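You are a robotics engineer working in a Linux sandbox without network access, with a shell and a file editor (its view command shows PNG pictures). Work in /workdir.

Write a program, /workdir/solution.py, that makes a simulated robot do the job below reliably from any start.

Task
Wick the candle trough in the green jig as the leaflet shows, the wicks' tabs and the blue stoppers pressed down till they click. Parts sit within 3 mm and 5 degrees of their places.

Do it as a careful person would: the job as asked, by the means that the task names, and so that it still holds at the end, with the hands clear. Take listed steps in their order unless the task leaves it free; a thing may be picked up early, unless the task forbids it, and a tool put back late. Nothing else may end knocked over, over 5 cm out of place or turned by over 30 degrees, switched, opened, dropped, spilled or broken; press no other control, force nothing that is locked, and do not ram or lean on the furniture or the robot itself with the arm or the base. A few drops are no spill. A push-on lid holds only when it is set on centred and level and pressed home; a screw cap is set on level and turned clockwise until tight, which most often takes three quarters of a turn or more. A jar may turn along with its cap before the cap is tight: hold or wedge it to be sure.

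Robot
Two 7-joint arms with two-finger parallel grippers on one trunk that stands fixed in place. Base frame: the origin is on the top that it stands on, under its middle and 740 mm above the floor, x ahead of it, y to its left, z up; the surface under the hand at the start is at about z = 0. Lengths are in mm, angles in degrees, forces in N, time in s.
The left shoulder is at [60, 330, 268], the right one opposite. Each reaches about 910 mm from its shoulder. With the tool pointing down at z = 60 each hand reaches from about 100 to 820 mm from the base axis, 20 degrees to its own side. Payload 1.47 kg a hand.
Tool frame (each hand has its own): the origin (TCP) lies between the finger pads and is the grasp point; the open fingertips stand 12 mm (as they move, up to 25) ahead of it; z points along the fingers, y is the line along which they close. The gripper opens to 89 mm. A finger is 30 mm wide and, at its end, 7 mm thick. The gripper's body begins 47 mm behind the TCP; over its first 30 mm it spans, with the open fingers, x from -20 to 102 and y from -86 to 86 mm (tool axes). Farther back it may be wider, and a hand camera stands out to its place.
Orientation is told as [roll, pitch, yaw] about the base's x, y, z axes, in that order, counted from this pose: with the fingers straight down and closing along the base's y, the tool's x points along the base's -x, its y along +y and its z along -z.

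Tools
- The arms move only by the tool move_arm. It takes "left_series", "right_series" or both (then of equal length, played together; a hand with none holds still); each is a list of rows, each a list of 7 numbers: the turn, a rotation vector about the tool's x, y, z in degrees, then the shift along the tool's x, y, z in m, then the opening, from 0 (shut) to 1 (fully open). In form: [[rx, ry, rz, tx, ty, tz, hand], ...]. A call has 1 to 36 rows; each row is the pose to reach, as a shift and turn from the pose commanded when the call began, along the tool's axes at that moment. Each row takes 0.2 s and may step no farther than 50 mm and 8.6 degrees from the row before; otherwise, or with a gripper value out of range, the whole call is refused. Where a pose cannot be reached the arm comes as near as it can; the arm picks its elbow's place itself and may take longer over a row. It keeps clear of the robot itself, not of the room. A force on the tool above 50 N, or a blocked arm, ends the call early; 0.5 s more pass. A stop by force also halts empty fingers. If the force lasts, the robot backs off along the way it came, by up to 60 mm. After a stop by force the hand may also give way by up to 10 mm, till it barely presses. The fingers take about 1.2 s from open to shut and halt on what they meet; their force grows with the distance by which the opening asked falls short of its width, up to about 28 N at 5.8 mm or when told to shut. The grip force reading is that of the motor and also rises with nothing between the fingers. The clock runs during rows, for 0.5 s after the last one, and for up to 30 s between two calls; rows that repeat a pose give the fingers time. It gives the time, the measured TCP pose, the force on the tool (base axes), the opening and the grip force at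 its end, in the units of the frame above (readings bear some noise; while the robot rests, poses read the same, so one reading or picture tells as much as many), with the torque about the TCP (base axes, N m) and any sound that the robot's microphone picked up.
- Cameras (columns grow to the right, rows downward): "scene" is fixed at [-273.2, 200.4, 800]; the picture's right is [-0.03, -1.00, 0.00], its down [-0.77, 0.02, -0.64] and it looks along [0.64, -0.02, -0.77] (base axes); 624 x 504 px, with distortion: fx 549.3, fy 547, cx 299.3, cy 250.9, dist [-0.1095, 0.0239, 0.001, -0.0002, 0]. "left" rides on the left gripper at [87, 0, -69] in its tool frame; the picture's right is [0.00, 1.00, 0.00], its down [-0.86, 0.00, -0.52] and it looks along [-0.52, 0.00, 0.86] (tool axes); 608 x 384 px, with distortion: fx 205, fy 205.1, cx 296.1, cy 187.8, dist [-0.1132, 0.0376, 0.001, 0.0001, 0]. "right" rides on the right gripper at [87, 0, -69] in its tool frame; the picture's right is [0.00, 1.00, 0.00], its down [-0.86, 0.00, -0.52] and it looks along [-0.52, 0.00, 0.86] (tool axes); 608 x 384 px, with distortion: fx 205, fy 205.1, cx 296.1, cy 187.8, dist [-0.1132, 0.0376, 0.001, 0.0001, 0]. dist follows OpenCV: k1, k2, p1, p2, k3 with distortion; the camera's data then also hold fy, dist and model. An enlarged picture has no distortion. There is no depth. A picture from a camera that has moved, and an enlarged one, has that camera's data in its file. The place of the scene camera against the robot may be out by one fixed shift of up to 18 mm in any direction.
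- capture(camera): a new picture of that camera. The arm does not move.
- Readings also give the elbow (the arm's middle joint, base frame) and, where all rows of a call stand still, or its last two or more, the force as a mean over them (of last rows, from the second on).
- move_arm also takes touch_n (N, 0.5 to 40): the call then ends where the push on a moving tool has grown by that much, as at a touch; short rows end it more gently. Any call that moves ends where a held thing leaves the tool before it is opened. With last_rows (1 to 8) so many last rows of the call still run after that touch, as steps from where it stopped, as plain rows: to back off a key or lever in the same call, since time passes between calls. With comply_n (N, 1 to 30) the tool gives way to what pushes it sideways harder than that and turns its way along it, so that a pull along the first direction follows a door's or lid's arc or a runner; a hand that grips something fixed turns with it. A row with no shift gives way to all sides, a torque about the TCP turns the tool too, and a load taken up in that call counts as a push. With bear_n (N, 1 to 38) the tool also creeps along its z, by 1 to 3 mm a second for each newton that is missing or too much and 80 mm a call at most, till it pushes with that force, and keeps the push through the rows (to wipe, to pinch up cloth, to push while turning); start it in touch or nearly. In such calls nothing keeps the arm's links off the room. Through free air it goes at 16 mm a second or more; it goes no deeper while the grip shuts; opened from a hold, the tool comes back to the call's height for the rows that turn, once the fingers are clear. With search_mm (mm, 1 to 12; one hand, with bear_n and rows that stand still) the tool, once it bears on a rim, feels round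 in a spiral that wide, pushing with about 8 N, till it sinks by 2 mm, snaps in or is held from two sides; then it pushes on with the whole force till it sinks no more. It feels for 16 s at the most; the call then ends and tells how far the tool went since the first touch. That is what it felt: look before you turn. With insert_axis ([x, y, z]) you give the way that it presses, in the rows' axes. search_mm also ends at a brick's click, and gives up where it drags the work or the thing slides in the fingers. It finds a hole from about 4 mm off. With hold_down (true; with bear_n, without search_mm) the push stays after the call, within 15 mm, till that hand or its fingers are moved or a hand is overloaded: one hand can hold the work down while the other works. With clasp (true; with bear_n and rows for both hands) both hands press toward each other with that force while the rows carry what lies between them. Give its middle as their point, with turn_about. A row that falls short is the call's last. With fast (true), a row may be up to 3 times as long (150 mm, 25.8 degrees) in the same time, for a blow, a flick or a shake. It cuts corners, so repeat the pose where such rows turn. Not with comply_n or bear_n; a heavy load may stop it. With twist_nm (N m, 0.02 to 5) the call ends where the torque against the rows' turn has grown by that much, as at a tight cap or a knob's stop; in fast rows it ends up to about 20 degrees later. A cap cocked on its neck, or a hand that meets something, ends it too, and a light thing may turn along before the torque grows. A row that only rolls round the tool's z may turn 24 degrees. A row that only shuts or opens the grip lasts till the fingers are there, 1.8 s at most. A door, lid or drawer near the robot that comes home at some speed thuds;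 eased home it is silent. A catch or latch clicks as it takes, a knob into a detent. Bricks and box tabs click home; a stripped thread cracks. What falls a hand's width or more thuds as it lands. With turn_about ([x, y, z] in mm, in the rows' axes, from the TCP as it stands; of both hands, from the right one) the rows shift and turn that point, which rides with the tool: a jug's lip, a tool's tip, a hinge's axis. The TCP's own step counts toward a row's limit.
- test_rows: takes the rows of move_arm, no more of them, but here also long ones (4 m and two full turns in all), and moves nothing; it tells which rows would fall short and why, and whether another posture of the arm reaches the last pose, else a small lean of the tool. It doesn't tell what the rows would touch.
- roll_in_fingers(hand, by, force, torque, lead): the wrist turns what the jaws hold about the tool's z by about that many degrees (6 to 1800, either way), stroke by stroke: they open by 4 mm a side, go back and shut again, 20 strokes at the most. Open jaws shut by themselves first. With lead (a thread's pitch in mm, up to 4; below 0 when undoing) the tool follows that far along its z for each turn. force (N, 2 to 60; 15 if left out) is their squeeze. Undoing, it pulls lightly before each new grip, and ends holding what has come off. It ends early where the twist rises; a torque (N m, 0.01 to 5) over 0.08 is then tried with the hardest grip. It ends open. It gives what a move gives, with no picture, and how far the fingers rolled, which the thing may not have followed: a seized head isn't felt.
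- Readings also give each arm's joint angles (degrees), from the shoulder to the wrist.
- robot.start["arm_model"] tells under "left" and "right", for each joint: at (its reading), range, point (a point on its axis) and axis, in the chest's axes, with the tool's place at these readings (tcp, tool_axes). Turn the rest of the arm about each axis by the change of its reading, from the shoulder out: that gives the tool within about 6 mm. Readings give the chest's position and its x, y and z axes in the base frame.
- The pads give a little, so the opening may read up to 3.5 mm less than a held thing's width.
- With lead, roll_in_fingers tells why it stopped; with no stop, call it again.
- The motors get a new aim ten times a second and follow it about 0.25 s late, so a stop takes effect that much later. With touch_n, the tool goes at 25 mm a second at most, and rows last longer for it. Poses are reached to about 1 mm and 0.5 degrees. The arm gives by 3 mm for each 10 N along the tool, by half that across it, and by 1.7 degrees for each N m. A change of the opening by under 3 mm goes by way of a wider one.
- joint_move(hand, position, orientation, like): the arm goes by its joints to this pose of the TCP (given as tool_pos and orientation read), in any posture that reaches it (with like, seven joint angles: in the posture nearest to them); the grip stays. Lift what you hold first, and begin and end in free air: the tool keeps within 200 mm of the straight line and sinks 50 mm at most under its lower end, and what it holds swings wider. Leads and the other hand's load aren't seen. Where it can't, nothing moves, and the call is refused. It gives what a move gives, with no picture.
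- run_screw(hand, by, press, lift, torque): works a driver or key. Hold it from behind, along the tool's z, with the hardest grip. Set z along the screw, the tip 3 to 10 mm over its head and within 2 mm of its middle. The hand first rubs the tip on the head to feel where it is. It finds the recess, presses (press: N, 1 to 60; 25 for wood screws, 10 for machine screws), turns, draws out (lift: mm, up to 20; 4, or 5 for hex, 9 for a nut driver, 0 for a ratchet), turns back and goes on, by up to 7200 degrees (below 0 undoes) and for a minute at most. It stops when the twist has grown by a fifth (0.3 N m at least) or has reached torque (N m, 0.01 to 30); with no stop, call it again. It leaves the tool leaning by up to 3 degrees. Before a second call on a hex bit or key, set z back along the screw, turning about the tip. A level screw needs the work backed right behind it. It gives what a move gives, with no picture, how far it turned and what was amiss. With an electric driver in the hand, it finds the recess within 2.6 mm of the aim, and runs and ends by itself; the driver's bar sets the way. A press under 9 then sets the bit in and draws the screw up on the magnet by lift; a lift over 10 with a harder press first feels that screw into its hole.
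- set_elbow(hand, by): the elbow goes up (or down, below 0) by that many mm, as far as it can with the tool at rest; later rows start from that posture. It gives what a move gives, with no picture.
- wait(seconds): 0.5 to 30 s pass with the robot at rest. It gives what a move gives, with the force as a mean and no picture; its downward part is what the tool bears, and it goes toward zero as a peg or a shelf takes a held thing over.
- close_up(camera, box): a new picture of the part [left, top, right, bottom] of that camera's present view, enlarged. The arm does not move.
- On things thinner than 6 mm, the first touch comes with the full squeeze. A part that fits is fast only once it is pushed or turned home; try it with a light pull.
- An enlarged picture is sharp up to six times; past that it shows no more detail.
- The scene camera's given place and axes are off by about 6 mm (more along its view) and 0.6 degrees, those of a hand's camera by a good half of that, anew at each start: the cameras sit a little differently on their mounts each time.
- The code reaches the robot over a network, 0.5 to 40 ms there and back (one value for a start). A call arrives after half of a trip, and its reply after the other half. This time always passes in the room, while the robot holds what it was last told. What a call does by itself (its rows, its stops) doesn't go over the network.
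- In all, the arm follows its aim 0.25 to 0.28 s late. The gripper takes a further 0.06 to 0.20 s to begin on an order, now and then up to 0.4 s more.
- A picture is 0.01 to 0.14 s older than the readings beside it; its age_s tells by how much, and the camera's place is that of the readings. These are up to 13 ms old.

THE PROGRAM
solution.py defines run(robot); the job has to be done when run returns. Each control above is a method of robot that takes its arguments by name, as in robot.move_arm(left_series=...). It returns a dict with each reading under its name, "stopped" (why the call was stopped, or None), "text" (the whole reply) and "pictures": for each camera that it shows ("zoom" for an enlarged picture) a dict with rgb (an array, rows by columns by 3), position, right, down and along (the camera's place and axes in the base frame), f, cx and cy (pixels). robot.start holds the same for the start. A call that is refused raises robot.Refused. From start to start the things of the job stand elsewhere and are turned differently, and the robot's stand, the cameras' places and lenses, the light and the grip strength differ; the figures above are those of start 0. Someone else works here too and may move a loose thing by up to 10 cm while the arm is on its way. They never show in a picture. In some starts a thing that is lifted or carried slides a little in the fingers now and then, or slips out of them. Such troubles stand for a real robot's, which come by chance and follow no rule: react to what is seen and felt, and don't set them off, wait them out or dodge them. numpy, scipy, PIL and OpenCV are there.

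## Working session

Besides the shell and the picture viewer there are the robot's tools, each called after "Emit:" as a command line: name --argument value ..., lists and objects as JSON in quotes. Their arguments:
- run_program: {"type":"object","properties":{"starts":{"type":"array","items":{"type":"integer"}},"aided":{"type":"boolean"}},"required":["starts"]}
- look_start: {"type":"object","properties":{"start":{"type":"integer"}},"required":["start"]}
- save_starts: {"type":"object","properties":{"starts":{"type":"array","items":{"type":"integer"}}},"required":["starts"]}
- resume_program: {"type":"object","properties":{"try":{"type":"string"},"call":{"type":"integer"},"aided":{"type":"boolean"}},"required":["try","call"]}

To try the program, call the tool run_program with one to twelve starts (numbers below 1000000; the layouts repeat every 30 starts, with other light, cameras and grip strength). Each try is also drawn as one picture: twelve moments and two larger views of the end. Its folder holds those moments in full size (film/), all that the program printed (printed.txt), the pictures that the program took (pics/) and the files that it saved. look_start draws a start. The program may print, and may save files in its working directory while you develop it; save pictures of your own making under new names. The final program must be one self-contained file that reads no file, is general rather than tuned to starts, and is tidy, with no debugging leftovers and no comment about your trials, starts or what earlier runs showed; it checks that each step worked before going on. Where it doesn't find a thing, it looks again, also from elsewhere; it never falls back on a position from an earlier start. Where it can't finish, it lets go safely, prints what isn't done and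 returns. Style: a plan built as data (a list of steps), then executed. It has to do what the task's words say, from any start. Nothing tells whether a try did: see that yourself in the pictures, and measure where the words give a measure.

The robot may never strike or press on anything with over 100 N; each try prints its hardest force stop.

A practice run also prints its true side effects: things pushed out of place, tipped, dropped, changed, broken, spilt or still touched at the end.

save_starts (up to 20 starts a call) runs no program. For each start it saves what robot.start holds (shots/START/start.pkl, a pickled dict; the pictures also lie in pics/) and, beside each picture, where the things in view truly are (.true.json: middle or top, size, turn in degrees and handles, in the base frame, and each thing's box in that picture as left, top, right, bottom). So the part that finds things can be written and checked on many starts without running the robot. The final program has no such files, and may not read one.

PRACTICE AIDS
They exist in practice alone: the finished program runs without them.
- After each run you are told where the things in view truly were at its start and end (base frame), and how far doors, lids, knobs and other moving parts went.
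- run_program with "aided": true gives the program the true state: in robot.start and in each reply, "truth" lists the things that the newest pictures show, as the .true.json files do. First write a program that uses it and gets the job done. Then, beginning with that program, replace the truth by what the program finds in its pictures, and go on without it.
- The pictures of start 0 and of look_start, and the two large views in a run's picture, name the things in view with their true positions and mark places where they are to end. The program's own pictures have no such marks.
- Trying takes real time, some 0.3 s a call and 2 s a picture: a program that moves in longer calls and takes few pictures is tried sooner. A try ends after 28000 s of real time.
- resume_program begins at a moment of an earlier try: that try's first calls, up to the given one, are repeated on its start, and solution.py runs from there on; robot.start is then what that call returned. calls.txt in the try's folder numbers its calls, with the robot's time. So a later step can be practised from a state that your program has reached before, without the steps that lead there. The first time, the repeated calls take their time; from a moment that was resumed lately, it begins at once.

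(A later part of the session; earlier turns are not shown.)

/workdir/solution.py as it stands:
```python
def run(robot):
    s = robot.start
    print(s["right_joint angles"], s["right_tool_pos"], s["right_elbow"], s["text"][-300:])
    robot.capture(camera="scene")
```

View /workdir/v/a.png

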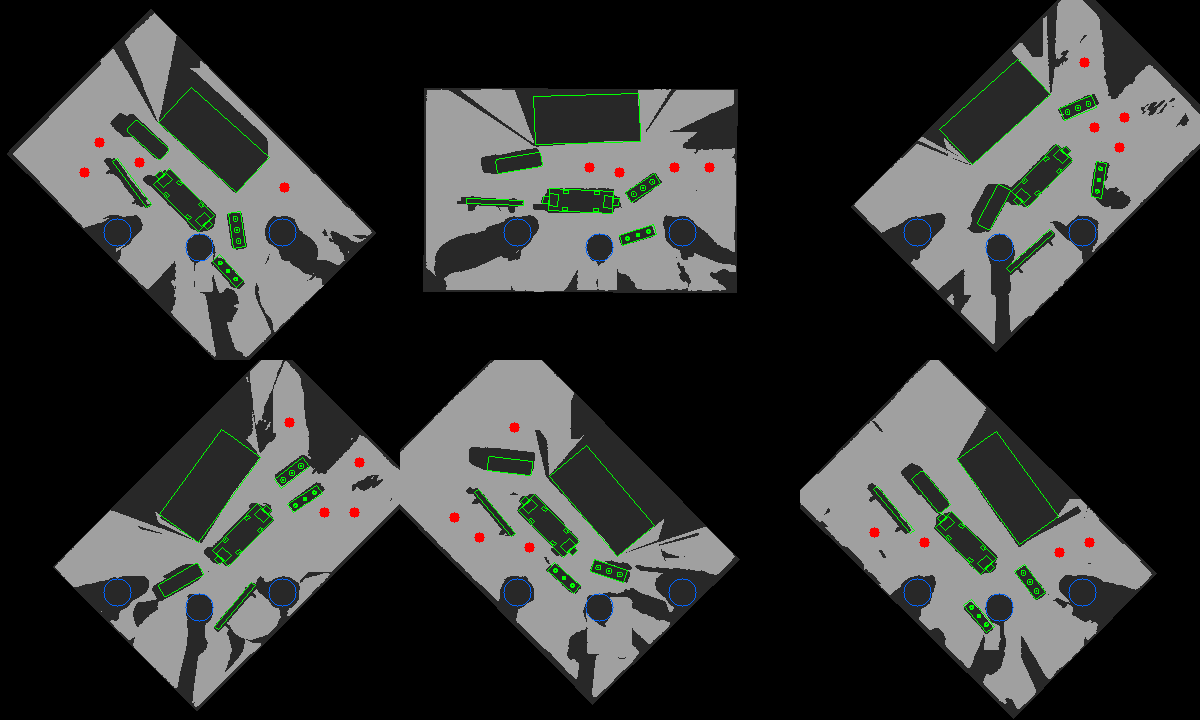

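```bash
cd /workdir && wc -l parts/*.py && cat build.sh && ls
```

```text
   93 parts/p1_geometry.py
   94 parts/p2_views.py
   90 parts/p3_search.py
  163 parts/p4_fit.py
  206 parts/p5_chain.py
  167 parts/p6_hand.py
  208 parts/p7_cell.py
  172 parts/p8_take.py
  143 parts/p9_recover.py
  284 parts/pa_seat.py
 1620 total
#!/bin/bash
cd /workdir
if [ "$1" = final ]; then cat parts/p*.py > solution.py; else cat parts/p*.py dev/debug.py $1 > solution.py; fi
python -c "import ast;ast.parse(open('/workdir/solution.py').read())"; wc -l solution.py
build.sh
dev
mont.py
parts
pics
runs
shots
solution.py
start0
v
```

```bash
cd /workdir && cat parts/p1_geometry.py parts/p2_views.py
```

```text
"""Wick the candle trough: trough into the jig, three wicks, centring bar, three stoppers.

Lengths are in mm and angles in degrees. A pose is a 4 x 4 matrix in the base frame.
"""
import itertools
import re
from collections import Counter, namedtuple

import cv2
import numpy as np
from scipy.sparse.csgraph import dijkstra
from scipy.spatial.distance import cdist
from scipy.spatial.transform import Rotation

# ---------------------------------------------------------------- geometry

UP = np.array([0.0, 0.0, 1.0])
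FINGERS_DOWN = np.diag([-1.0, 1.0, -1.0, 1.0])
inv = np.linalg.inv
norm = np.linalg.norm


class Trouble(Exception):
    """A step did not go as planned; it may be worth another try."""


class Slipped(Trouble):
    """The held thing has left the fingers."""


class Hopeless(Exception):
    """The job can't be finished."""


def pose(shift=(0, 0, 0), turn=(0, 0, 0)):
    """The pose with this shift and this rotation vector."""
    matrix = np.eye(4)
    matrix[:3, :3] = Rotation.from_rotvec(turn, degrees=True).as_matrix()
    matrix[:3, 3] = shift
    return matrix


def flat(x=0.0, y=0.0, z=0.0, yaw=0.0):
    return pose((x, y, z), (0, 0, yaw))


def raised(matrix, by):
    return flat(z=by) @ matrix


def moved(matrix, points):
    return np.asarray(points, float) @ matrix[:3, :3].T + matrix[:3, 3]


def turn_of(matrix):
    return Rotation.from_matrix(matrix[..., :3, :3]).as_rotvec(degrees=True)


def yaw_of(matrix):
    return np.degrees(np.arctan2(matrix[1, 0], matrix[0, 0]))


def lean_of(matrix):
    return np.degrees(np.arccos(np.clip(matrix[..., 2, 2], -1, 1)))


def tilt_of(tool):
    """How far the fingers are from pointing straight down."""
    return 180 - lean_of(tool)


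def pointing(point, axis):
    """The pose at a point whose z is along an axis and whose y is level."""
    yaw, lean = np.degrees([np.arctan2(axis[1], axis[0]), np.arccos(axis[2] / norm(axis))])
    return flat(*point, yaw) @ pose(turn=(0, lean, 0))


def apart(a, b):
    return norm(a[:3, 3] - b[:3, 3])


def ramp(value, low, high):
    return np.clip((value - low) / (high - low), 0, 1)


def box(xs, ys, zs):
    """The corners of a box."""
    return np.array(list(itertools.product(xs, ys, zs)), float)


def ring(radius, z, x=0.0):
    angle = np.linspace(0, 2 * np.pi, 48, endpoint=False)
    return np.column_stack([x + radius * np.cos(angle), radius * np.sin(angle), np.full(48, z)])


# ---------------------------------------------------------------- pictures

FAR = 3000.0
WOOD_CHROMA = np.array([0.35, -0.36])  # log(red / green), log(blue / green) of the bench top


class Eye:
    """What has been learnt about one hand's camera: its colour cast and how it sits."""

    def __init__(self):
        self.cast, self.fix, self.calibrated = np.zeros(2, "f4"), np.eye(4), False

    def tune(self, rgb):
        """Takes the colour cast from the bench top in a picture."""
        chroma, wood = chroma_of(rgb)[rgb.max(2) > 50], WOOD_CHROMA
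        for _ in range(10):
            near = norm(chroma - wood, axis=1) < 0.2
            wood = chroma[near].mean(0) if near.any() else wood
        self.cast = (wood - WOOD_CHROMA).astype("f4")


def chroma_of(rgb):
    level = np.log(rgb.astype("f4") + 6)
    return level[..., ::2] - level[..., 1:2]


class View:
    """One picture; mount is where its camera is said to be, robot_parts are convex parts that may be in the way."""

    def __init__(self, picture, eye, mount, robot_parts=()):
        self.eye, self.mount, self.robot_parts = eye, mount, robot_parts
        self.rgb = cv2.GaussianBlur(picture["rgb"].astype("f4"), (0, 0), 0.7)
        self.size = np.array(self.rgb.shape[1::-1])
        self.focal = np.array([picture["f"], picture.get("fy", picture["f"])])
        self.middle = np.array([picture["cx"], picture["cy"]]) - 0.5
        self.dist = picture.get("dist", np.zeros(5))
        self.classify()

    def classify(self):
        """Notes how much each pixel looks like each material, from 0 to 1."""
        u, v = np.moveaxis(chroma_of(self.rgb) - self.eye.cast, 2, 0)
        warm, level = ramp(u - v, 0.25, 0.45), self.rgb[..., 1]
        wood = warm * ramp(u + 0.65 * v, -0.02, 0.04) * ramp(-v, 0.1, 0.2)
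        light = level / (np.median(level[wood > 0.5]) if (wood > 0.5).mean() > 0.02 else 110.0)
        self.colours = {
            None: np.ones_like(u),
            "wood": wood,
            "tan": ramp(u - v, 0.2, 0.28) * ramp(-u - 0.65 * v, -0.02, 0.02) * ramp(u, 0.0, 0.05)
            * ramp(light, 0.7, 1.0),
            "green": ramp(-u, 0.05, 0.25) * ramp(-v, -0.02, 0.08),
            "purple": ramp(u, 0.0, 0.12) * ramp(v, 0.05, 0.25),
            "blue": ramp(-u, 0.02, 0.2) * ramp(v, 0.1, 0.3),
            "pale": ramp(-np.hypot(u, v), -0.22, -0.1) * ramp(light, 0.8, 1.2),
            "wall": ramp(-np.hypot(u, v), -0.22, -0.1) * ramp(v - u, -0.12, -0.06),
            "dark": ramp(-light, -0.9, -0.5),
        }

    @property
    def camera(self):
        return self.mount @ self.eye.fix

    def project(self, points, camera=None):
        """Pixels and depths of points."""
        local = moved(inv(self.camera if camera is None else camera), points)
        depth = local[..., 2]
        x, y = np.moveaxis(local[..., :2], -1, 0) / np.maximum(depth, 1.0)
        k1, k2, p1, p2, k3 = self.dist
        r2 = np.minimum(x * x + y * y, 3.5)
        gain = 1 + r2 * (k1 + r2 * (k2 + r2 * k3))
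        bent = np.stack([x * gain + 2 * p1 * x * y + p2 * (r2 + 2 * x * x),
                         y * gain + 2 * p2 * x * y + p1 * (r2 + 2 * y * y)], -1)
        return np.clip(bent * self.focal + self.middle, -3e4, 3e4), depth

    def cover(self, parts):
        """For each pixel, how near the nearest of these convex parts comes that takes it up; FAR if none does."""
        nearest = np.full(self.rgb.shape[:2], FAR, "f4")
        ranges = [norm(part - self.camera[:3, 3], axis=1).min() for part in parts]
        for index in np.argsort(ranges)[::-1]:
            pixels, depth = self.project(parts[index])
            if (depth > 5).sum() > 2:
                hull = cv2.convexHull((pixels[depth > 5] * 8).round().astype("i4"))
                cv2.fillConvexPoly(nearest, hull, float(ranges[index]), shift=3)
        return nearest

    def sight(self, hiding):
        """How far each pixel sees, past the robot and these other parts."""
        return self.cover([*self.robot_parts, *hiding])


def sample(image, pixels, beyond=0.0):
    """The image's values at an array (rows, columns, 2) of pixels."""
    return cv2.remap(image, pixels.astype("f4"), None, cv2.INTER_LINEAR, borderValue=(beyond,) * 3)
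```

```bash
cd /workdir && cat parts/p3_search.py parts/p4_fit.py
```

```text
# ---------------------------------------------------------------- rough search on the bench

CELL = 4.0
GRID = np.stack(np.meshgrid(np.arange(-600, 1150, CELL), np.arange(-1000, 1000, CELL), indexing="ij"), -1)


def slab(colour, length, width, heights, gap):
    """Patches that describe a block of one colour with bare wood around it."""
    body = [(0, 0, length - 6, width - 6)]
    rim = [(0, side * (width / 2 + gap), length, 12) for side in (-1, 1)]
    ends = [(side * (length / 2 + gap), 0, 12, width) for side in (-1, 1)]
    inside = [(colour, z, 0.6 / len(heights), body) for z in heights]
    return inside + [(colour, heights[-1], -0.25, rim), (colour, heights[-1], -0.15, ends)]


# Patches are (colour, height, weight, rectangles as x, y, length, width); a negative weight asks for wood.
PATTERNS = {
    "jig": slab("green", 259, 89, (0, 12), 30),
    "trough": slab("purple", 180, 56, (0, 44), 30),
    "bar": slab("pale", 230, 22, (20,), 16),
    "holder": slab("tan", 140, 44, (14,), 16),
    "leaflet": [("pale", 12, 0.25, [(0, -88, 410, 8)]), ("pale", 130, 0.15, [(0, -24, 410, 8)]),
                ("green", 52, 0.3, [(-22, -68, 120, 16), (130, -68, 125, 16)]), ("pale", 0, -0.3, [(0, -110, 410, 12)]),
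                ("pale", 0, -0.2, [(-232, -76, 28, 20), (232, -76, 28, 20)])],
}


class Survey:
    """Several pictures laid onto the bench, to search for things by their colour and size."""

    def __init__(self, views, hiding=()):
        self.views, self.planes = views, {}
        self.open = [view.sight(hiding) == FAR for view in views]

    def votes(self, colour, z):
        """How many pictures show this colour at each cell of the plane at height z."""
        if z not in self.planes:
            points = np.dstack([GRID, np.full(GRID.shape[:2], z)])
            self.planes[z] = [np.where(depth[..., None] > 20, pixels, -9).astype("f4")
                              for pixels, depth in (view.project(points) for view in self.views)]
        return sum(sample(view.colours[colour] * free, pixels)
                   for view, free, pixels in zip(self.views, self.open, self.planes[z]))

    def evidence(self, colour, z):
        """From 1 where all pictures show the colour to -1 where all show bare wood."""
        yes, no = self.votes(colour, z), self.votes("wood", z)
        return (yes - no) / (yes + no + 0.3)

    def bench(self):
        """The pose and the half sizes of the bench top that the robot stands on."""
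        wood = cv2.morphologyEx((self.votes("wood", 0) > 0.8).astype("u1"), cv2.MORPH_OPEN, np.ones((5, 5), "u1"))
        _, labels = cv2.connectedComponents(cv2.dilate(wood, np.ones((15, 15), "u1")))
        near = labels[(norm(GRID - (250, 0), axis=2) < 450) & (wood > 0)]
        if not near.size:
            raise Trouble("the bench is not in view")
        middle, size, yaw = cv2.minAreaRect(GRID[(labels == np.bincount(near).argmax()) & (wood > 0)].astype("f4"))
        return flat(*middle, yaw=yaw), np.array(size) / 2 + CELL

    def find(self, patches, allowed, count=1, turns=180):
        """The best places of a pattern, each as (score, pose)."""
        maps = [self.evidence(colour, z).astype("f4") for colour, z, _, _ in patches]
        middle = np.argwhere(allowed).mean(0)
        side = int(2 * norm(np.argwhere(allowed) - middle, axis=1).max()) + 130
        best, best_yaw = np.full(allowed.shape, -1.0), np.zeros(allowed.shape)
        for yaw in np.arange(0, turns, 4.0):
            warp = cv2.getRotationMatrix2D(middle[::-1], -yaw, 1)
            warp[:, 2] += side / 2 - middle[::-1]
            score = np.zeros((side, side), "f4")
            for evidence, (_, _, weight, shapes) in zip(maps, patches):
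                turned = cv2.warpAffine(evidence, warp, (side, side))
                for x, y, length, width in shapes:
                    mean = cv2.blur(turned, (int(width / CELL) | 1, int(length / CELL) | 1))
                    score += weight / len(shapes) * np.roll(mean, (-round(x / CELL), -round(y / CELL)), (0, 1))
            score = cv2.warpAffine(score, warp, allowed.shape[::-1], flags=cv2.INTER_LINEAR | cv2.WARP_INVERSE_MAP)
            best_yaw[score > best] = yaw
            best = np.maximum(best, score)
        best[~allowed] = -1
        found = []
        for _ in range(count):
            cell = np.unravel_index(best.argmax(), best.shape)
            found.append((best[cell], flat(*GRID[cell], yaw=best_yaw[cell])))
            best[within(found[-1][1], (110, 35))] = -1
        return found


def within(place, half):
    """The cells of the grid that lie in a rectangle."""
    return (abs((GRID - place[:2, 3]) @ place[:2, :2]) < half).all(2)


# ---------------------------------------------------------------- fine fit of outlines

def rounded(length, width, radius, z):
    """The outline of a rectangle with round corners."""
    arc = ring(radius, z)[1::2]
    return arc + np.sign(arc) * (length / 2 - radius, width / 2 - radius, 0)


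def turned_part(*profile, x=0.0):
    """The hull of a round part, from pairs of radius and height."""
    return np.vstack([ring(radius, z, x) for radius, z in profile])


SEATS = (-55, 0, 55)  # where the rings, the wicks and the bar's holes lie along the jig
SLOTS = (-45, 0, 45)  # where the parts stand along their holders
PLATE_TOP, RING_FLOOR, POCKET_FLOOR, BAR_TOP, WICK_LENGTH = 12.0, 17.0, 58.0, 66.0, 90.0
WICK_TOP = RING_FLOOR + WICK_LENGTH
POSTS = [box((side * 92, side * 125.5), (-24, 24), (12, 68)) for side in (-1, 1)]
GUIDES = [box((a * 52, a * 72), (b * 28.5, b * 40), (12, 22)) for a in (-1, 1) for b in (-1, 1)]
EARS = [box((side * 128, side * 152), (-14, 14), (0, 9)) for side in (-1, 1)]
TAB, STEM = turned_part((9.55, 0), (9.55, 1)), turned_part((1.25, 9), (1.25, WICK_LENGTH))
STOPPER = turned_part((7.5, 0), (7.5, 12), (6.5, 13))
SPIGOT = turned_part((3.2, -5), (3.8, 0))

# A shape is a list of layers (colour, convex parts, parts that hide them), with its origin in the middle of its foot.
# The colour None stands for any edge, a leading minus for a hole in that colour.
SHAPES = {
    "jig": [("green", [box((-129.5, 129.5), (-44.5, 44.5), (0, 11.7)), *POSTS], GUIDES + EARS)],
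    "trough": [("purple", [np.vstack([rounded(178, 54, 7, 0), rounded(180, 56, 8, 1.5),
                                      rounded(180, 56, 8, 44.5), rounded(178, 54, 7, 46)])], [])],
    "bar": [("pale", [box((-115, 115), (-11, 11), (0, 8))], []), ("-pale", [ring(4.3, 7.5, x) for x in SEATS], [])],
    "wick": [(None, [TAB], [STEM]), ("bright", [STEM], [])],
    "tip": [(None, [turned_part((1.25, -9), (1.25, 0))], [turned_part((1.25, -30), (1.25, -8))]),
            ("bright", [ring(1.25, 0)], [])],
    "stopper": [("blue", [STOPPER, SPIGOT], [])],
    "wick holder": [("tan", [box((-70, 70), (-24, 24), (0, 14))], [])],
    "pockets": [("-tan", [ring(10.2, 14, x) for x in SLOTS], [])],
    "stopper holder": [("tan", [box((-70, 70), (-20, 20), (0, 14))], [])],
    "leaflet": [("pale", [np.vstack([box((-210, 210), (-96, 96), (0,)), box((-210, 210), (52,), (265,))])], [])],
}


def bodies(name, place):
    """The convex parts of a thing where it stands."""
    return [moved(place, part) for part in SHAPES[name][0][1] + SHAPES[name][0][2]]


def outline(view, place, layer, sight):
    """Points on the visible outline of a layer, in its own frame, with their outward normals in the picture."""
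    colour, parts, blockers = layer
    points, ahead = [], []
    for part in parts:
        local = moved(inv(view.camera) @ place, part)
        rays = (local[:, :2] / np.maximum(local[:, 2:], 5)).astype("f4")
        corners = part[cv2.convexHull(rays, returnPoints=False)[:, 0]]
        steps = np.roll(corners, -1, 0) - corners
        lengths = norm(steps, axis=1)
        marks = np.linspace(0, lengths.sum(), 602)[1:-1]
        edge = np.searchsorted(np.cumsum(lengths), marks)
        tangents = steps[edge] / lengths[edge, None]
        points.append(corners[edge] + (marks - np.cumsum(lengths)[edge] + lengths[edge])[:, None] * tangents)
        ahead.append(points[-1] + lengths.sum() / 601 * tangents)
    points = np.vstack(points)
    pixels, depth = view.project(moved(place, points))
    steps = view.project(moved(place, np.vstack(ahead)))[0] - pixels
    lengths = norm(steps, axis=1) + 1e-9
    normals = steps[:, ::-1] * (1, -1) / lengths[:, None]
    ranges = norm(moved(place, points) - view.camera[:3, 3], axis=1)
    free = depth > 5
    for side in (-3, 3):
        free &= sample(sight, (pixels + side * normals)[None])[0] > ranges
    if len(parts + blockers) > 1:
        own = view.cover([moved(place, part) for part in parts + blockers])
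        free &= sample(own, (pixels + 3 * normals)[None])[0] > 0.8 * FAR
    run = np.cumsum(lengths * free)
    keep = np.diff(run // np.clip(run[-1] / 200, 2, 7), prepend=0) > 0
    return points[keep], normals[keep] * (-1 if colour and colour[0] == "-" else 1)


def edge_strength(view, colour, pixels, normals):
    """How much the picture looks like a layer's edge at pixels (n, k, 2) with normals (n, 2), from 0 to 1."""
    normals = normals[:, None]
    inner, outer = (sample(view.rgb, pixels + by * normals) for by in (-0.8, 0.8))
    change = inner[..., 2] - outer[..., 2] if colour == "bright" else abs(inner - outer).mean(2)
    contrast = np.maximum(change, 0) / (inner.mean(2) + outer.mean(2) + 40)
    strength = contrast / (contrast + 0.04) * (np.minimum(inner.max(2), outer.max(2)) > 0)
    if colour in (None, "bright"):
        return strength
    inner, outer, beyond = (sample(view.colours[colour.lstrip("-")], pixels + by * normals) for by in (-2.5, 2.5, 6))
    return strength * ramp(inner - np.maximum(outer, beyond * (colour[0] != "-")), -0.05, 0.6)


def find_edges(view, place, shape, sight, reach, jointly):
    """Outline points, their normals, the pixels of the edges found within reach (mm) and the strength of those."""
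    layers = [(layer[0], *outline(view, place, layer, sight)) for layer in shape]
    layers = [(colour, points, normals, view.project(moved(place, points))[0])
              for colour, points, normals in layers if len(points)]
    if not layers:
        return np.zeros((0, 3)), np.zeros((0, 2)), np.zeros((0, 2)), np.zeros(0)
    points, normals, pixels = (np.vstack([layer[i] for layer in layers]) for i in (1, 2, 3))
    span = max(2.5, reach * view.focal[0] / np.median(view.project(moved(place, points))[1]))
    if jointly:
        steps = np.linspace(-span, span, min(61, int(span * 1.3) | 1))
        shifts = np.dstack(np.meshgrid(steps, steps)).reshape(1, -1, 2)
        total = sum(edge_strength(view, colour, at[:, None] + shifts, out).sum(0) for colour, _, out, at in layers)
        best = (total * (1 - 0.1 * norm(shifts[0], axis=1) / span)).argmax()
        return points, normals, pixels + shifts[0, best], np.full(len(points), 0.5)
    steps = np.arange(-span, span + 0.1, 0.25 if span < 12 else 0.5)
    strength = np.vstack([edge_strength(view, colour, at[:, None] + steps[:, None] * out[:, None], out)
                          for colour, _, out, at in layers])
    peak = (strength * (1 - 0.25 * abs(steps) / span)).argmax(1)
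    height = strength[np.arange(len(peak)), peak]
    mass = np.maximum(strength - 0.75 * height[:, None], 0) * (abs(steps - steps[peak, None]) < 2) + 1e-9
    offset = mass @ steps / mass.sum(1)
    return points, normals, pixels + offset[:, None] * normals, height


FLAT = (20, 20, 0, 0, 0, 10)  # how far a thing that lies flat may be from a guess: shifts, then turns
ROUND = (20, 20, 0, 0, 0, 0)
CAMERA_PLAY = (4, 4, 5, 0.5, 0.5, 0.5)
BLOOM = 0.15  # how much larger or smaller than it is a thing may look


def fit(shape, guess, views, play=FLAT, reach=12.0, hiding=(), pivot=None, calibrate=False):
    """The pose at which a shape's outline matches the views, and the share of the outline that was seen to match.

    play is about the axes of pivot. With calibrate, how the views' camera sits is fitted as well.
    """
    pivot = guess if pivot is None else pivot
    spread = np.r_[play, CAMERA_PLAY if calibrate else np.zeros(6), BLOOM]
    free = np.nonzero(spread)[0]
    sights = [view.sight(hiding) for view in views]

    def unpack(values):
        values = values * spread
        return pivot @ pose(values[:3], values[3:6]) @ inv(pivot) @ guess, pose(values[6:9], values[9:12])

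    def misfit(values):
        place, fix = unpack(values)
        errors = []
        for view, (points, normals, found, _) in zip(views, edges):
            pixels, depth = view.project(moved(place, points), view.mount @ fix if calibrate else None)
            errors.append(((pixels - found) * normals).sum(1) + values[12] * BLOOM * view.focal[0] / depth)
        return np.concatenate(errors)

    values = np.zeros(13)
    for stage, span in enumerate([reach, *(s for s in (8, 5, 3, 2) if s < reach), 1.2, 0.8, 0.6]):
        edges = [find_edges(view, unpack(values)[0], shape, sight, span, stage == 0) for view, sight in zip(views, sights)]
        strength = np.concatenate([edge[3] for edge in edges])
        if len(strength) < 12:
            return guess, 0.0
        for _ in range(4):
            errors = misfit(values)
            slopes = np.column_stack([(misfit(values + 1e-3 * np.eye(13)[i]) - errors) / 1e-3 for i in free])
            scale = max(0.7, 1.5 * np.median(abs(errors[strength >= min(0.15, strength.max())])))
            weights = ramp(strength, 0.08, 0.45) / (1 + (errors / scale) ** 2) / (3 * scale ** 2)
            values[free] -= np.linalg.solve(slopes.T @ (weights[:, None] * slopes) + np.eye(len(free)),
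                                            slopes.T @ (weights * errors) + values[free])
        if calibrate:
            views[0].eye.fix = unpack(values)[1]
    return unpack(values)[0], float(np.mean((strength > 0.2) & (abs(misfit(values)) < 1.5)))
```

```bash
cd /workdir && cat parts/p5_chain.py parts/p6_hand.py
```

```text
# ---------------------------------------------------------------- kinematics and free space

Space = namedtuple("Space", "large small")  # solids to keep well away from, and solids that the fingers work among


def solid(place, half, radius=0.0):
    """An obstacle: a box with these half sizes, padded by radius."""
    return inv(place).astype("f4"), np.array(half, "f4"), radius


def distance(solids, points):
    """How far points are from the nearest solid."""
    least = np.full(points.shape[:-1], 1e3, "f4")
    for to_local, half, radius in solids:
        x, y, z = (abs(points @ to_local[i, :3] + to_local[i, 3]) - half[i] for i in range(3))
        outside = np.sqrt(np.maximum(x, 0) ** 2 + np.maximum(y, 0) ** 2 + np.maximum(z, 0) ** 2)
        least = np.minimum(least, outside + np.minimum(np.maximum(np.maximum(x, y), z), 0) - radius)
    return least


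BENCH = solid(flat(z=-500), (3000, 3000, 500))

# The robot's fixed parts: the mast with its foot, plate and head, and the feet of the arms.
STAND = [solid(flat(z=0), (0, 0, 10), 50), solid(flat(z=60), (0, 0, 10), 40), solid(flat(-11, 0, 105), (86, 24, 8), 3),
         solid(pose((-92, 0, 490), (0, -13.7, 0)), (0, 0, 390), 21), solid(flat(-170, 0, 930), (60, 100, 60), 40),
         solid(flat(60, 330), (0, 0, 150), 58), solid(flat(60, -330), (0, 0, 150), 58)]

# Balls that fill the links of an upright arm: link, ahead of its foot, towards the mast, height, radius.
LINK_BALLS = np.array([
    (1, 0, 0, 210, 52), (1, 0, 0, 268, 54), (1, 0, 60, 268, 56),
    (2, 0, 72, 285, 54), (2, 0, 72, 345, 54), (2, 0, 35, 385, 54), (2, 0, 0, 400, 52), (2, 0, 0, 450, 50),
    (3, 12, 25, 500, 50), (3, 12, -25, 500, 50), (3, 52, 55, 561, 50), (3, 52, 0, 561, 48), (3, 52, -55, 561, 50),
    (4, 20, 45, 620, 48), (4, 20, -45, 620, 48), (4, -15, 20, 670, 48), (4, -15, -20, 670, 48), (4, -25, 0, 730, 46),
    (5, -25, 0, 780, 44), (5, -25, 35, 840, 40), (5, -25, -35, 840, 40), (5, -25, 40, 900, 42), (5, -25, -40, 900, 42),
    (6, -65, 0, 903, 44), (6, -101, 0, 903, 44), (6, -101, 0, 945, 43), (6, -101, 0, 985, 42)], float)


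def fingertip(opening):
    """How far the fingertips stand ahead of the tool point."""
    return np.sqrt(55 ** 2 - (opening / 2 - 8.7) ** 2) - 30


def finger_parts(opening):
    """The convex parts of the gripper that its own camera sees, in the tool frame."""
    tip, gap = fingertip(opening), opening / 2
    parts = [box((-28, 28), (-52, 52), (-47, -75))]
    for side in (-1, 1):
        parts += [box((-15.5, 15.5), (side * gap, side * (gap + 7.5)), (tip + 0.5, tip - 40)),
                  box((-15.5, 15.5), (side * (gap + 5), side * (gap + 15)), (tip - 10, tip - 45)),
                  box((-19, 19), (side * (gap + 4), side * (60 + 0.6 * gap)), (tip - 33, -75))]
    return parts


def hand_balls(opening):
    """Balls (x, y, z, radius in the tool frame) that fill the gripper and its camera."""
    tip, gap = fingertip(opening), opening / 2
    balls = [(0, 0, -72, 29), (0, 0, -100, 33), (-40, 0, -88, 22), (-40, 0, -108, 22),
             (94, 0, -84, 22), (52, 0, -114, 11), (70, 0, -102, 11)]
    for side in (-1, 1):
        balls += [(0, side * 25, -72, 29), (0, side * 22, -100, 33), (0, side * 14, -128, 39), (0, side * 16, -162, 39),
                  (0, side * (gap + 16), tip - 45, 16), (0, side * (44 + 0.6 * gap), tip - 72, 17)]
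        balls += [(x, side * (gap + 6), tip - back, 7) for x in (-8, 8) for back in (7, 22)]
    return np.array(balls, float)


class Chain:
    """One arm's kinematics and rough shape."""

    def __init__(self, start, side):
        model, chest = start["arm_model"][side], np.array(start["chest position"], float)
        self.home, self.limits = np.array(model["at"], float), np.array(model["range"], float)
        self.points = np.array(model["point"], float) + chest
        self.axes = np.array(model["axis"], float) / norm(model["axis"], axis=1, keepdims=True)
        self.cross = np.cross(np.eye(3), self.axes[:, None])
        self.tool = pose(np.array(model["tcp"]) + chest)
        self.tool[:3, :3] = Rotation.from_matrix(np.array(model["tool_axes"]).T).as_matrix()
        self.foot = self.points[0] * (1, 1, 0)
        self.link = LINK_BALLS[:, 0].astype(int)
        upright = LINK_BALLS[:, 1:4] * (1, -np.sign(self.foot[1]), 1) + self.foot
        back = inv(self.links(np.zeros((1, 7)))[0, self.link])
        self.centres = np.einsum("kij,kj->ki", back[:, :3, :3], upright) + back[:, :3, 3]
        self.random = np.random.default_rng(0)

    def links(self, joints):
        """How each link has moved from its home posture; joints is (n, 7)."""
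        angle = np.radians(joints - self.home)[..., None, None]
        step = np.tile(np.eye(4), (len(joints), 7, 1, 1))
        step[..., :3, :3] += np.sin(angle) * self.cross + (1 - np.cos(angle)) * (self.cross @ self.cross)
        step[..., :3, 3] = self.points - np.einsum("nkij,kj->nki", step[..., :3, :3], self.points)
        links = [np.tile(np.eye(4), (len(joints), 1, 1))]
        for joint in range(7):
            links.append(links[-1] @ step[:, joint])
        return np.stack(links, 1)

    def forward(self, joints):
        return self.links(np.atleast_2d(joints))[:, 7] @ self.tool

    def solve(self, goals, joints, rounds=20):
        """Joint angles near the given ones for tool poses, and whether they reach them."""
        joints = np.array(joints, float)
        for _ in range(rounds):
            links = self.links(joints)
            tool = links[:, 7] @ self.tool
            axes = np.einsum("nkij,kj->nki", links[:, :7, :3, :3], self.axes)
            points = np.einsum("nkij,kj->nki", links[:, :7, :3, :3], self.points) + links[:, :7, :3, 3]
            turn = goals[..., :3, :3] @ tool[:, :3, :3].transpose(0, 2, 1)
            spin = (turn - turn.transpose(0, 2, 1))[:, (2, 0, 1), (1, 2, 0)] / 2
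            angle = np.arctan2(norm(spin, axis=1), (np.trace(turn, axis1=1, axis2=2) - 1) / 2)
            error = np.hstack([(goals[..., :3, 3] - tool[:, :3, 3]) / 300,
                               spin * (angle / (norm(spin, axis=1) + 1e-12))[:, None]])
            slopes = np.concatenate([np.cross(axes, tool[:, None, :3, 3] - points) / 300, axes], 2)
            normal = slopes.transpose(0, 2, 1) @ slopes + 1e-3 * np.eye(6)
            change = np.degrees(slopes @ np.linalg.solve(normal, error[..., None]))[..., 0]
            joints += change / np.maximum(1, abs(change).max(1, keepdims=True) / 35)
        return joints, norm(error, axis=1) < 2e-3

    def slack(self, joints):
        return np.minimum(joints - self.limits[:, 0], self.limits[:, 1] - joints)

    def balls(self, joints, hand):
        """The centres and radii of the balls of the links, then of the hand."""
        links = self.links(np.atleast_2d(joints))
        own, tool = links[:, self.link], links[:, 7] @ self.tool
        arm = np.einsum("nkij,kj->nki", own[..., :3, :3], self.centres) + own[..., :3, 3]
        tip = hand[:, :3] @ tool[:, :3, :3].transpose(0, 2, 1) + tool[:, None, :3, 3]
        return np.hstack([arm, tip]).astype("f4"), np.r_[LINK_BALLS[:, 4], hand[:, 3]].astype("f4")

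    def room(self, joints, hand, space):
        """How near the arm comes to large things and to itself (n), and each of its balls to small things (n, k)."""
        centres, radii = self.balls(joints, hand)
        link = np.r_[self.link, np.full(len(hand), 7)]
        large = distance(space.large, centres) - radii
        large[:, link == 1] = 1e3
        large[:, link > 2] = np.minimum(large, distance(STAND, centres) - radii)[:, link > 2]
        a, b = np.nonzero((link[:, None] >= link + 3) & (link[:, None] >= 5))
        own = norm(centres[:, a] - centres[:, b], axis=2) - radii[a] - radii[b]
        return np.minimum(large.min(1), own.min(1)), distance(space.small, centres[:, link > 3]) - radii[link > 3]

    def clearance(self, joints, hand, space):
        large, small = self.room(joints, hand, space)
        return np.minimum(large, small.min(1))

    def postures(self, tracks, hand, space, now):
        """For tracks (n, k) of tool poses, the cost and the joint angles (n, k, 7) of the best posture for each."""
        swings = np.array([-75, -35, 0, 35, 75])
        goals = np.repeat(tracks, len(swings), 0)
        wrist = goals[:, 0, :3, 3] - 246 * goals[:, 0, :3, 2] - self.foot
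        bearing = np.degrees(np.arctan2(wrist[:, 1], wrist[:, 0])) * self.axes[0, 2]
        swing = np.tile(swings, len(tracks))
        joints = np.tile([0.0, -15, 0, 115, 0, 80, 0], (len(goals), 1))
        joints[:, 0], joints[:, 2] = bearing + swing, -swing
        joints, good = self.solve(goals[:, 0], joints, 25)
        path = [(joints + 180) % 360 - 180]
        for k in range(1, tracks.shape[1]):
            joints, reached = self.solve(goals[:, k], path[-1], 6)
            path.append(joints)
            good &= reached
        path = np.stack(path, 1)
        slack = self.slack(path).min(1)
        good &= slack.min(1) > 4
        cost = np.where(good, 0.0, np.inf)
        if good.any():
            large, small = self.room(path[good].reshape(-1, 7), hand, space)
            large, small = large.reshape(good.sum(), -1).min(1), small.reshape(good.sum(), path.shape[1], -1).min(1)
            cost[good] = np.where((large > 4) & (small.min(1) > -2), 0.04 * np.maximum(0, 40 - large) ** 2, np.inf)
            cost[good] += 0.2 * np.maximum(0, 10 - small).sum(1)
        cost += (np.maximum(0, 20 - slack).sum(1) + np.maximum(0, 20 - abs(path[:, :, 5])).max(1)
                 + abs(path[:, 0, [2, 4]]) @ (0.06, 0.04))
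        if now is not None:
            cost += 0.04 * abs(path[:, 0] - now).sum(1)
        cost = cost.reshape(len(tracks), -1)
        return cost.min(1), path.reshape(cost.shape + path.shape[1:])[np.arange(len(cost)), cost.argmin(1)]

    def route(self, start, goal, hand, space, most_tilt):
        """Postures from start to goal between which the joints can go straight."""
        ends = np.array([start, goal])
        need = min(15, self.clearance(ends, hand, space).min() - 2)
        lifted = [self.solve(raised(self.forward(ends), by), ends, 10)[0] for by in (30, 70, 130, 220)]
        share = self.random.random((600, 1))
        spread = self.random.normal(size=(600, 7)) * self.random.choice([8, 20, 40], (600, 1))
        between = np.vstack([*lifted, start + share * (goal - start) + spread])
        between = between[(self.slack(between).min(1) > 4) & (tilt_of(self.forward(between)) < most_tilt - 15)]
        nodes = np.vstack([ends, between[self.clearance(between, hand, space) > need + 5][:200]])
        places = self.forward(nodes)[:, :3, 3]
        weights = norm(nodes[:, None] - nodes, axis=2) + 0.4 * norm(places[:, None] - places, axis=2) + 10
        checked = set()
        for _ in range(900):
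            lengths, before = dijkstra(weights, indices=1, return_predecessors=True)
            if np.isinf(lengths[0]):
                break
            path = [0]
            while path[-1] != 1:
                path.append(before[path[-1]])
            for a, b in zip(path, path[1:]):
                if (a, b) not in checked:
                    line = np.linspace(nodes[a], nodes[b], 2 + int(abs(nodes[a] - nodes[b])[:6].max() / 2
                                                                   + abs(nodes[a] - nodes[b])[6] / 8))
                    if self.clearance(line, hand, space).min() < need or tilt_of(self.forward(line)).max() > most_tilt:
                        weights[a, b] = weights[b, a] = 0
                        break
                    checked.add((a, b))
            else:
                return nodes[path]
        raise Trouble("no free way for the arm")


# ---------------------------------------------------------------- one hand

FULL_OPENING = 89.0
BALL = np.vstack([ring(np.cos(a), np.sin(a))[::4] for a in np.radians([-70, -35, 0, 35, 70])])


def row(change, opening):
    return [*turn_of(change).tolist(), *(change[:3, 3] / 1000).tolist(), opening / FULL_OPENING]


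class Hand:
    """Moves one arm, keeps track of its commanded pose and takes its pictures."""

    def __init__(self, cell, side):
        self.cell, self.robot, self.side = cell, cell.robot, side
        self.chain = Chain(self.robot.start, side)
        self.note(self.robot.start)
        self.aim, self.opening, self.load = self.tool, FULL_OPENING, None
        picture = self.robot.start["pictures"][side]
        camera = pose(picture["position"])
        camera[:3, :3] = Rotation.from_matrix(np.transpose([picture[k] for k in ("right", "down", "along")])).as_matrix()
        self.eye, self.mount = Eye(), inv(self.tool) @ camera
        self.lens = View(picture, self.eye, camera)

    def note(self, reply):
        turn = Rotation.from_euler("xyz", reply[self.side + "_orientation"], degrees=True).as_rotvec(degrees=True)
        self.tool = pose(reply[self.side + "_tool_pos"], turn) @ FINGERS_DOWN
        self.joints = np.array(reply[self.side + "_joint angles"], float)
        self.width, self.force = reply[self.side + "_gripper_width"], np.array(reply[self.side + "_force"])

    def call(self, control, **arguments):
        """Runs one of the robot's controls and says why it stopped, if it did."""
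        try:
            reply = control(**arguments)
        except self.robot.Refused as refusal:
            raise Trouble(f"a move of the {self.side} arm was refused: {refusal}") from None
        for hand in self.cell.hands:
            hand.note(reply)
        self.cell.sounds += re.findall("snap|pop", "".join(re.findall("^heard.*", reply["text"], re.MULTILINE)))
        if self.load and ("left the tool" in (reply["stopped"] or "") or self.width < self.load.kind.width / 2 - 0.2):
            self.aim = self.tool
            self.load.place, self.load.state = self.tool @ self.load.in_hand, "lost"
            name, self.load = self.load.name, None
            raise Slipped(f"the {name} left the fingers")
        return reply["stopped"]

    def rows(self, goal, step):
        """Rows along the straight way to goal that ease into it."""
        change = inv(self.aim) @ goal
        length = max(norm(change[:3, 3]), 4 * norm(turn_of(change)), 1e-6)
        left, stride = [0.0], min(1.0, step)
        while left[-1] + stride < length:
            left.append(left[-1] + stride)
            stride = min(2 * stride, step)
        shares = 1 - np.array(left[::-1]) / length
        return [row(pose(share * change[:3, 3], share * turn_of(change)), self.opening) for share in shares]

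    def glide(self, goal, step=25.0, touch=None, give=False):
        """Goes straight to goal by up to step mm a row; true if a push of touch N ended that early."""
        start = self.aim
        step = max(step, max(apart(start, goal), 4 * norm(turn_of(inv(start) @ goal))) / 30)
        options = {"touch_n": touch} if touch else {}
        stopped = self.call(self.robot.move_arm, **{self.side + "_series": self.rows(goal, step)}, **options)
        if stopped and "as was asked" in stopped:
            way, change = goal[:3, 3] - start[:3, 3], inv(start) @ goal
            share = np.clip((self.tool - start)[:3, 3] @ way / max(way @ way, 1e-6), 0, 1)
            self.aim = start @ pose(share * change[:3, 3], share * turn_of(change))
            return True
        if stopped or apart(self.tool, goal) > (12 if touch or give else 6):
            self.aim = self.tool
            raise Trouble(f"the {self.side} hand did not get where it was sent ({stopped or 'out of reach'})")
        self.aim = goal
        return False

    def settle(self, goal):
        """Nudges the hand till it reads as right over goal, since the joints stick and slip by a millimetre."""
        for count in range(8):
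            error = (goal - self.tool)[:2, 3]
            if norm(error) < 0.35:
                return
            lead = np.clip((self.aim - goal)[:2, 3] + 0.6 * error, -1, 1)
            self.glide(flat(*lead, 0.3 * (count % 2)) @ goal, 2, give=True)

    def rise(self, height, step=25.0):
        """Goes straight up to that height, unless it is there already."""
        if height > self.aim[2, 3]:
            self.glide(raised(self.aim, height - self.aim[2, 3]), step)

    def can_glide(self, *goals):
        """Whether the arm, as it stands, can go straight through these poses."""
        rows = [row(inv(self.aim) @ goal, self.opening) for goal in goals]
        return "fall short" not in " ".join(self.robot.test_rows(**{self.side + "_series": rows}))

    def grip(self, opening):
        self.opening = opening
        self.call(self.robot.move_arm, **{self.side + "_series": [row(np.eye(4), opening)]})

    def balls(self):
        """The balls of the hand and of what it holds."""
        balls = hand_balls(self.width)
        if self.load:
            own = np.array(self.load.kind.balls, float)
            balls = np.vstack([balls, np.column_stack([moved(self.load.in_hand, own[:, :3]), own[:, 3]])])
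        return balls

    def travel(self, joints):
        """Goes to a posture along a free way, in short hops so that the robot keeps to that way."""
        route = self.chain.route(self.joints, joints, self.balls(), self.cell.space(self), 85 if self.load else 150)
        for start, end in zip(route, route[1:]):
            hops = 1 + int(max(abs(end - start)[:6].max() / 40, abs(end - start)[6] / 120))
            for posture in np.linspace(start, end, hops + 1)[1:]:
                goal = self.chain.forward(posture)[0]
                angles = Rotation.from_matrix((goal @ FINGERS_DOWN)[:3, :3]).as_euler("xyz", degrees=True)
                stopped = self.call(self.robot.joint_move, hand=self.side, position=goal[:3, 3].tolist(),
                                    orientation=angles.tolist(), like=posture.tolist())
                self.aim = self.tool if stopped else goal
                if stopped:
                    raise Trouble(f"the {self.side} arm was stopped: {stopped}")

    def reach(self, tracks, extra=0.0, balls=None, usable=None):
        """Goes to the start of the best of some tracks and returns its index."""
        balls = hand_balls(self.opening) if balls is None else balls
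        cost, joints = self.chain.postures(np.array(tracks), balls, self.cell.space(self), self.joints)
        cost, reason = cost + extra, f"the {self.side} hand can't get there"
        for index in np.argsort(cost)[:5]:
            if np.isinf(cost[index]):
                break
            try:
                self.travel(joints[index, 0])
            except Slipped:
                raise
            except Trouble as trouble:
                reason = str(trouble)
                continue
            if len(tracks[index]) == 1 or self.can_glide(*tracks[index][1:]):
                return index
        raise Trouble(reason)

    def look(self, points=None):
        """A picture from where the hand is: enlarged round some points, or the whole view."""
        self.call(self.robot.wait, seconds=1.0)
        low, high = np.zeros(2), self.lens.size
        if points is not None:
            pixels = self.lens.project(points, self.tool @ self.mount @ self.eye.fix)[0]
            size = np.clip(np.ptp(pixels, axis=0) + 12, self.lens.size / 6, self.lens.size)
            low = np.clip((pixels.min(0) + pixels.max(0) - size) / 2, 0, self.lens.size - size)
            high = low + size
        if ((high - low) / self.lens.size).max() > 0.6:
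            picture = self.robot.capture(camera=self.side)["pictures"][self.side]
        else:
            box_ = [int(value) for value in (*low, *high)]
            picture = self.robot.close_up(camera=self.side, box=box_)["pictures"]["zoom"]
        return View(picture, self.eye, self.tool @ self.mount, self.robot_parts())

    def robot_parts(self):
        """The convex parts of the robot that may show in this hand's picture."""
        parts = [moved(self.tool, part) for part in finger_parts(self.width)]
        for to_local, half, radius in STAND:
            points = moved(inv(to_local), (box(*zip(-half, half))[:, None] + radius * BALL).reshape(-1, 3))
            parts.append(np.maximum(points, (-FAR, -FAR, 0)))
        for hand in self.cell.hands:
            centres, radii = hand.chain.balls(hand.joints, hand_balls(hand.width))
            count = 13 if hand is self else len(radii)
            parts += [centre + radius * BALL for centre, radius in zip(centres[0, :count], radii)]
        return parts
```

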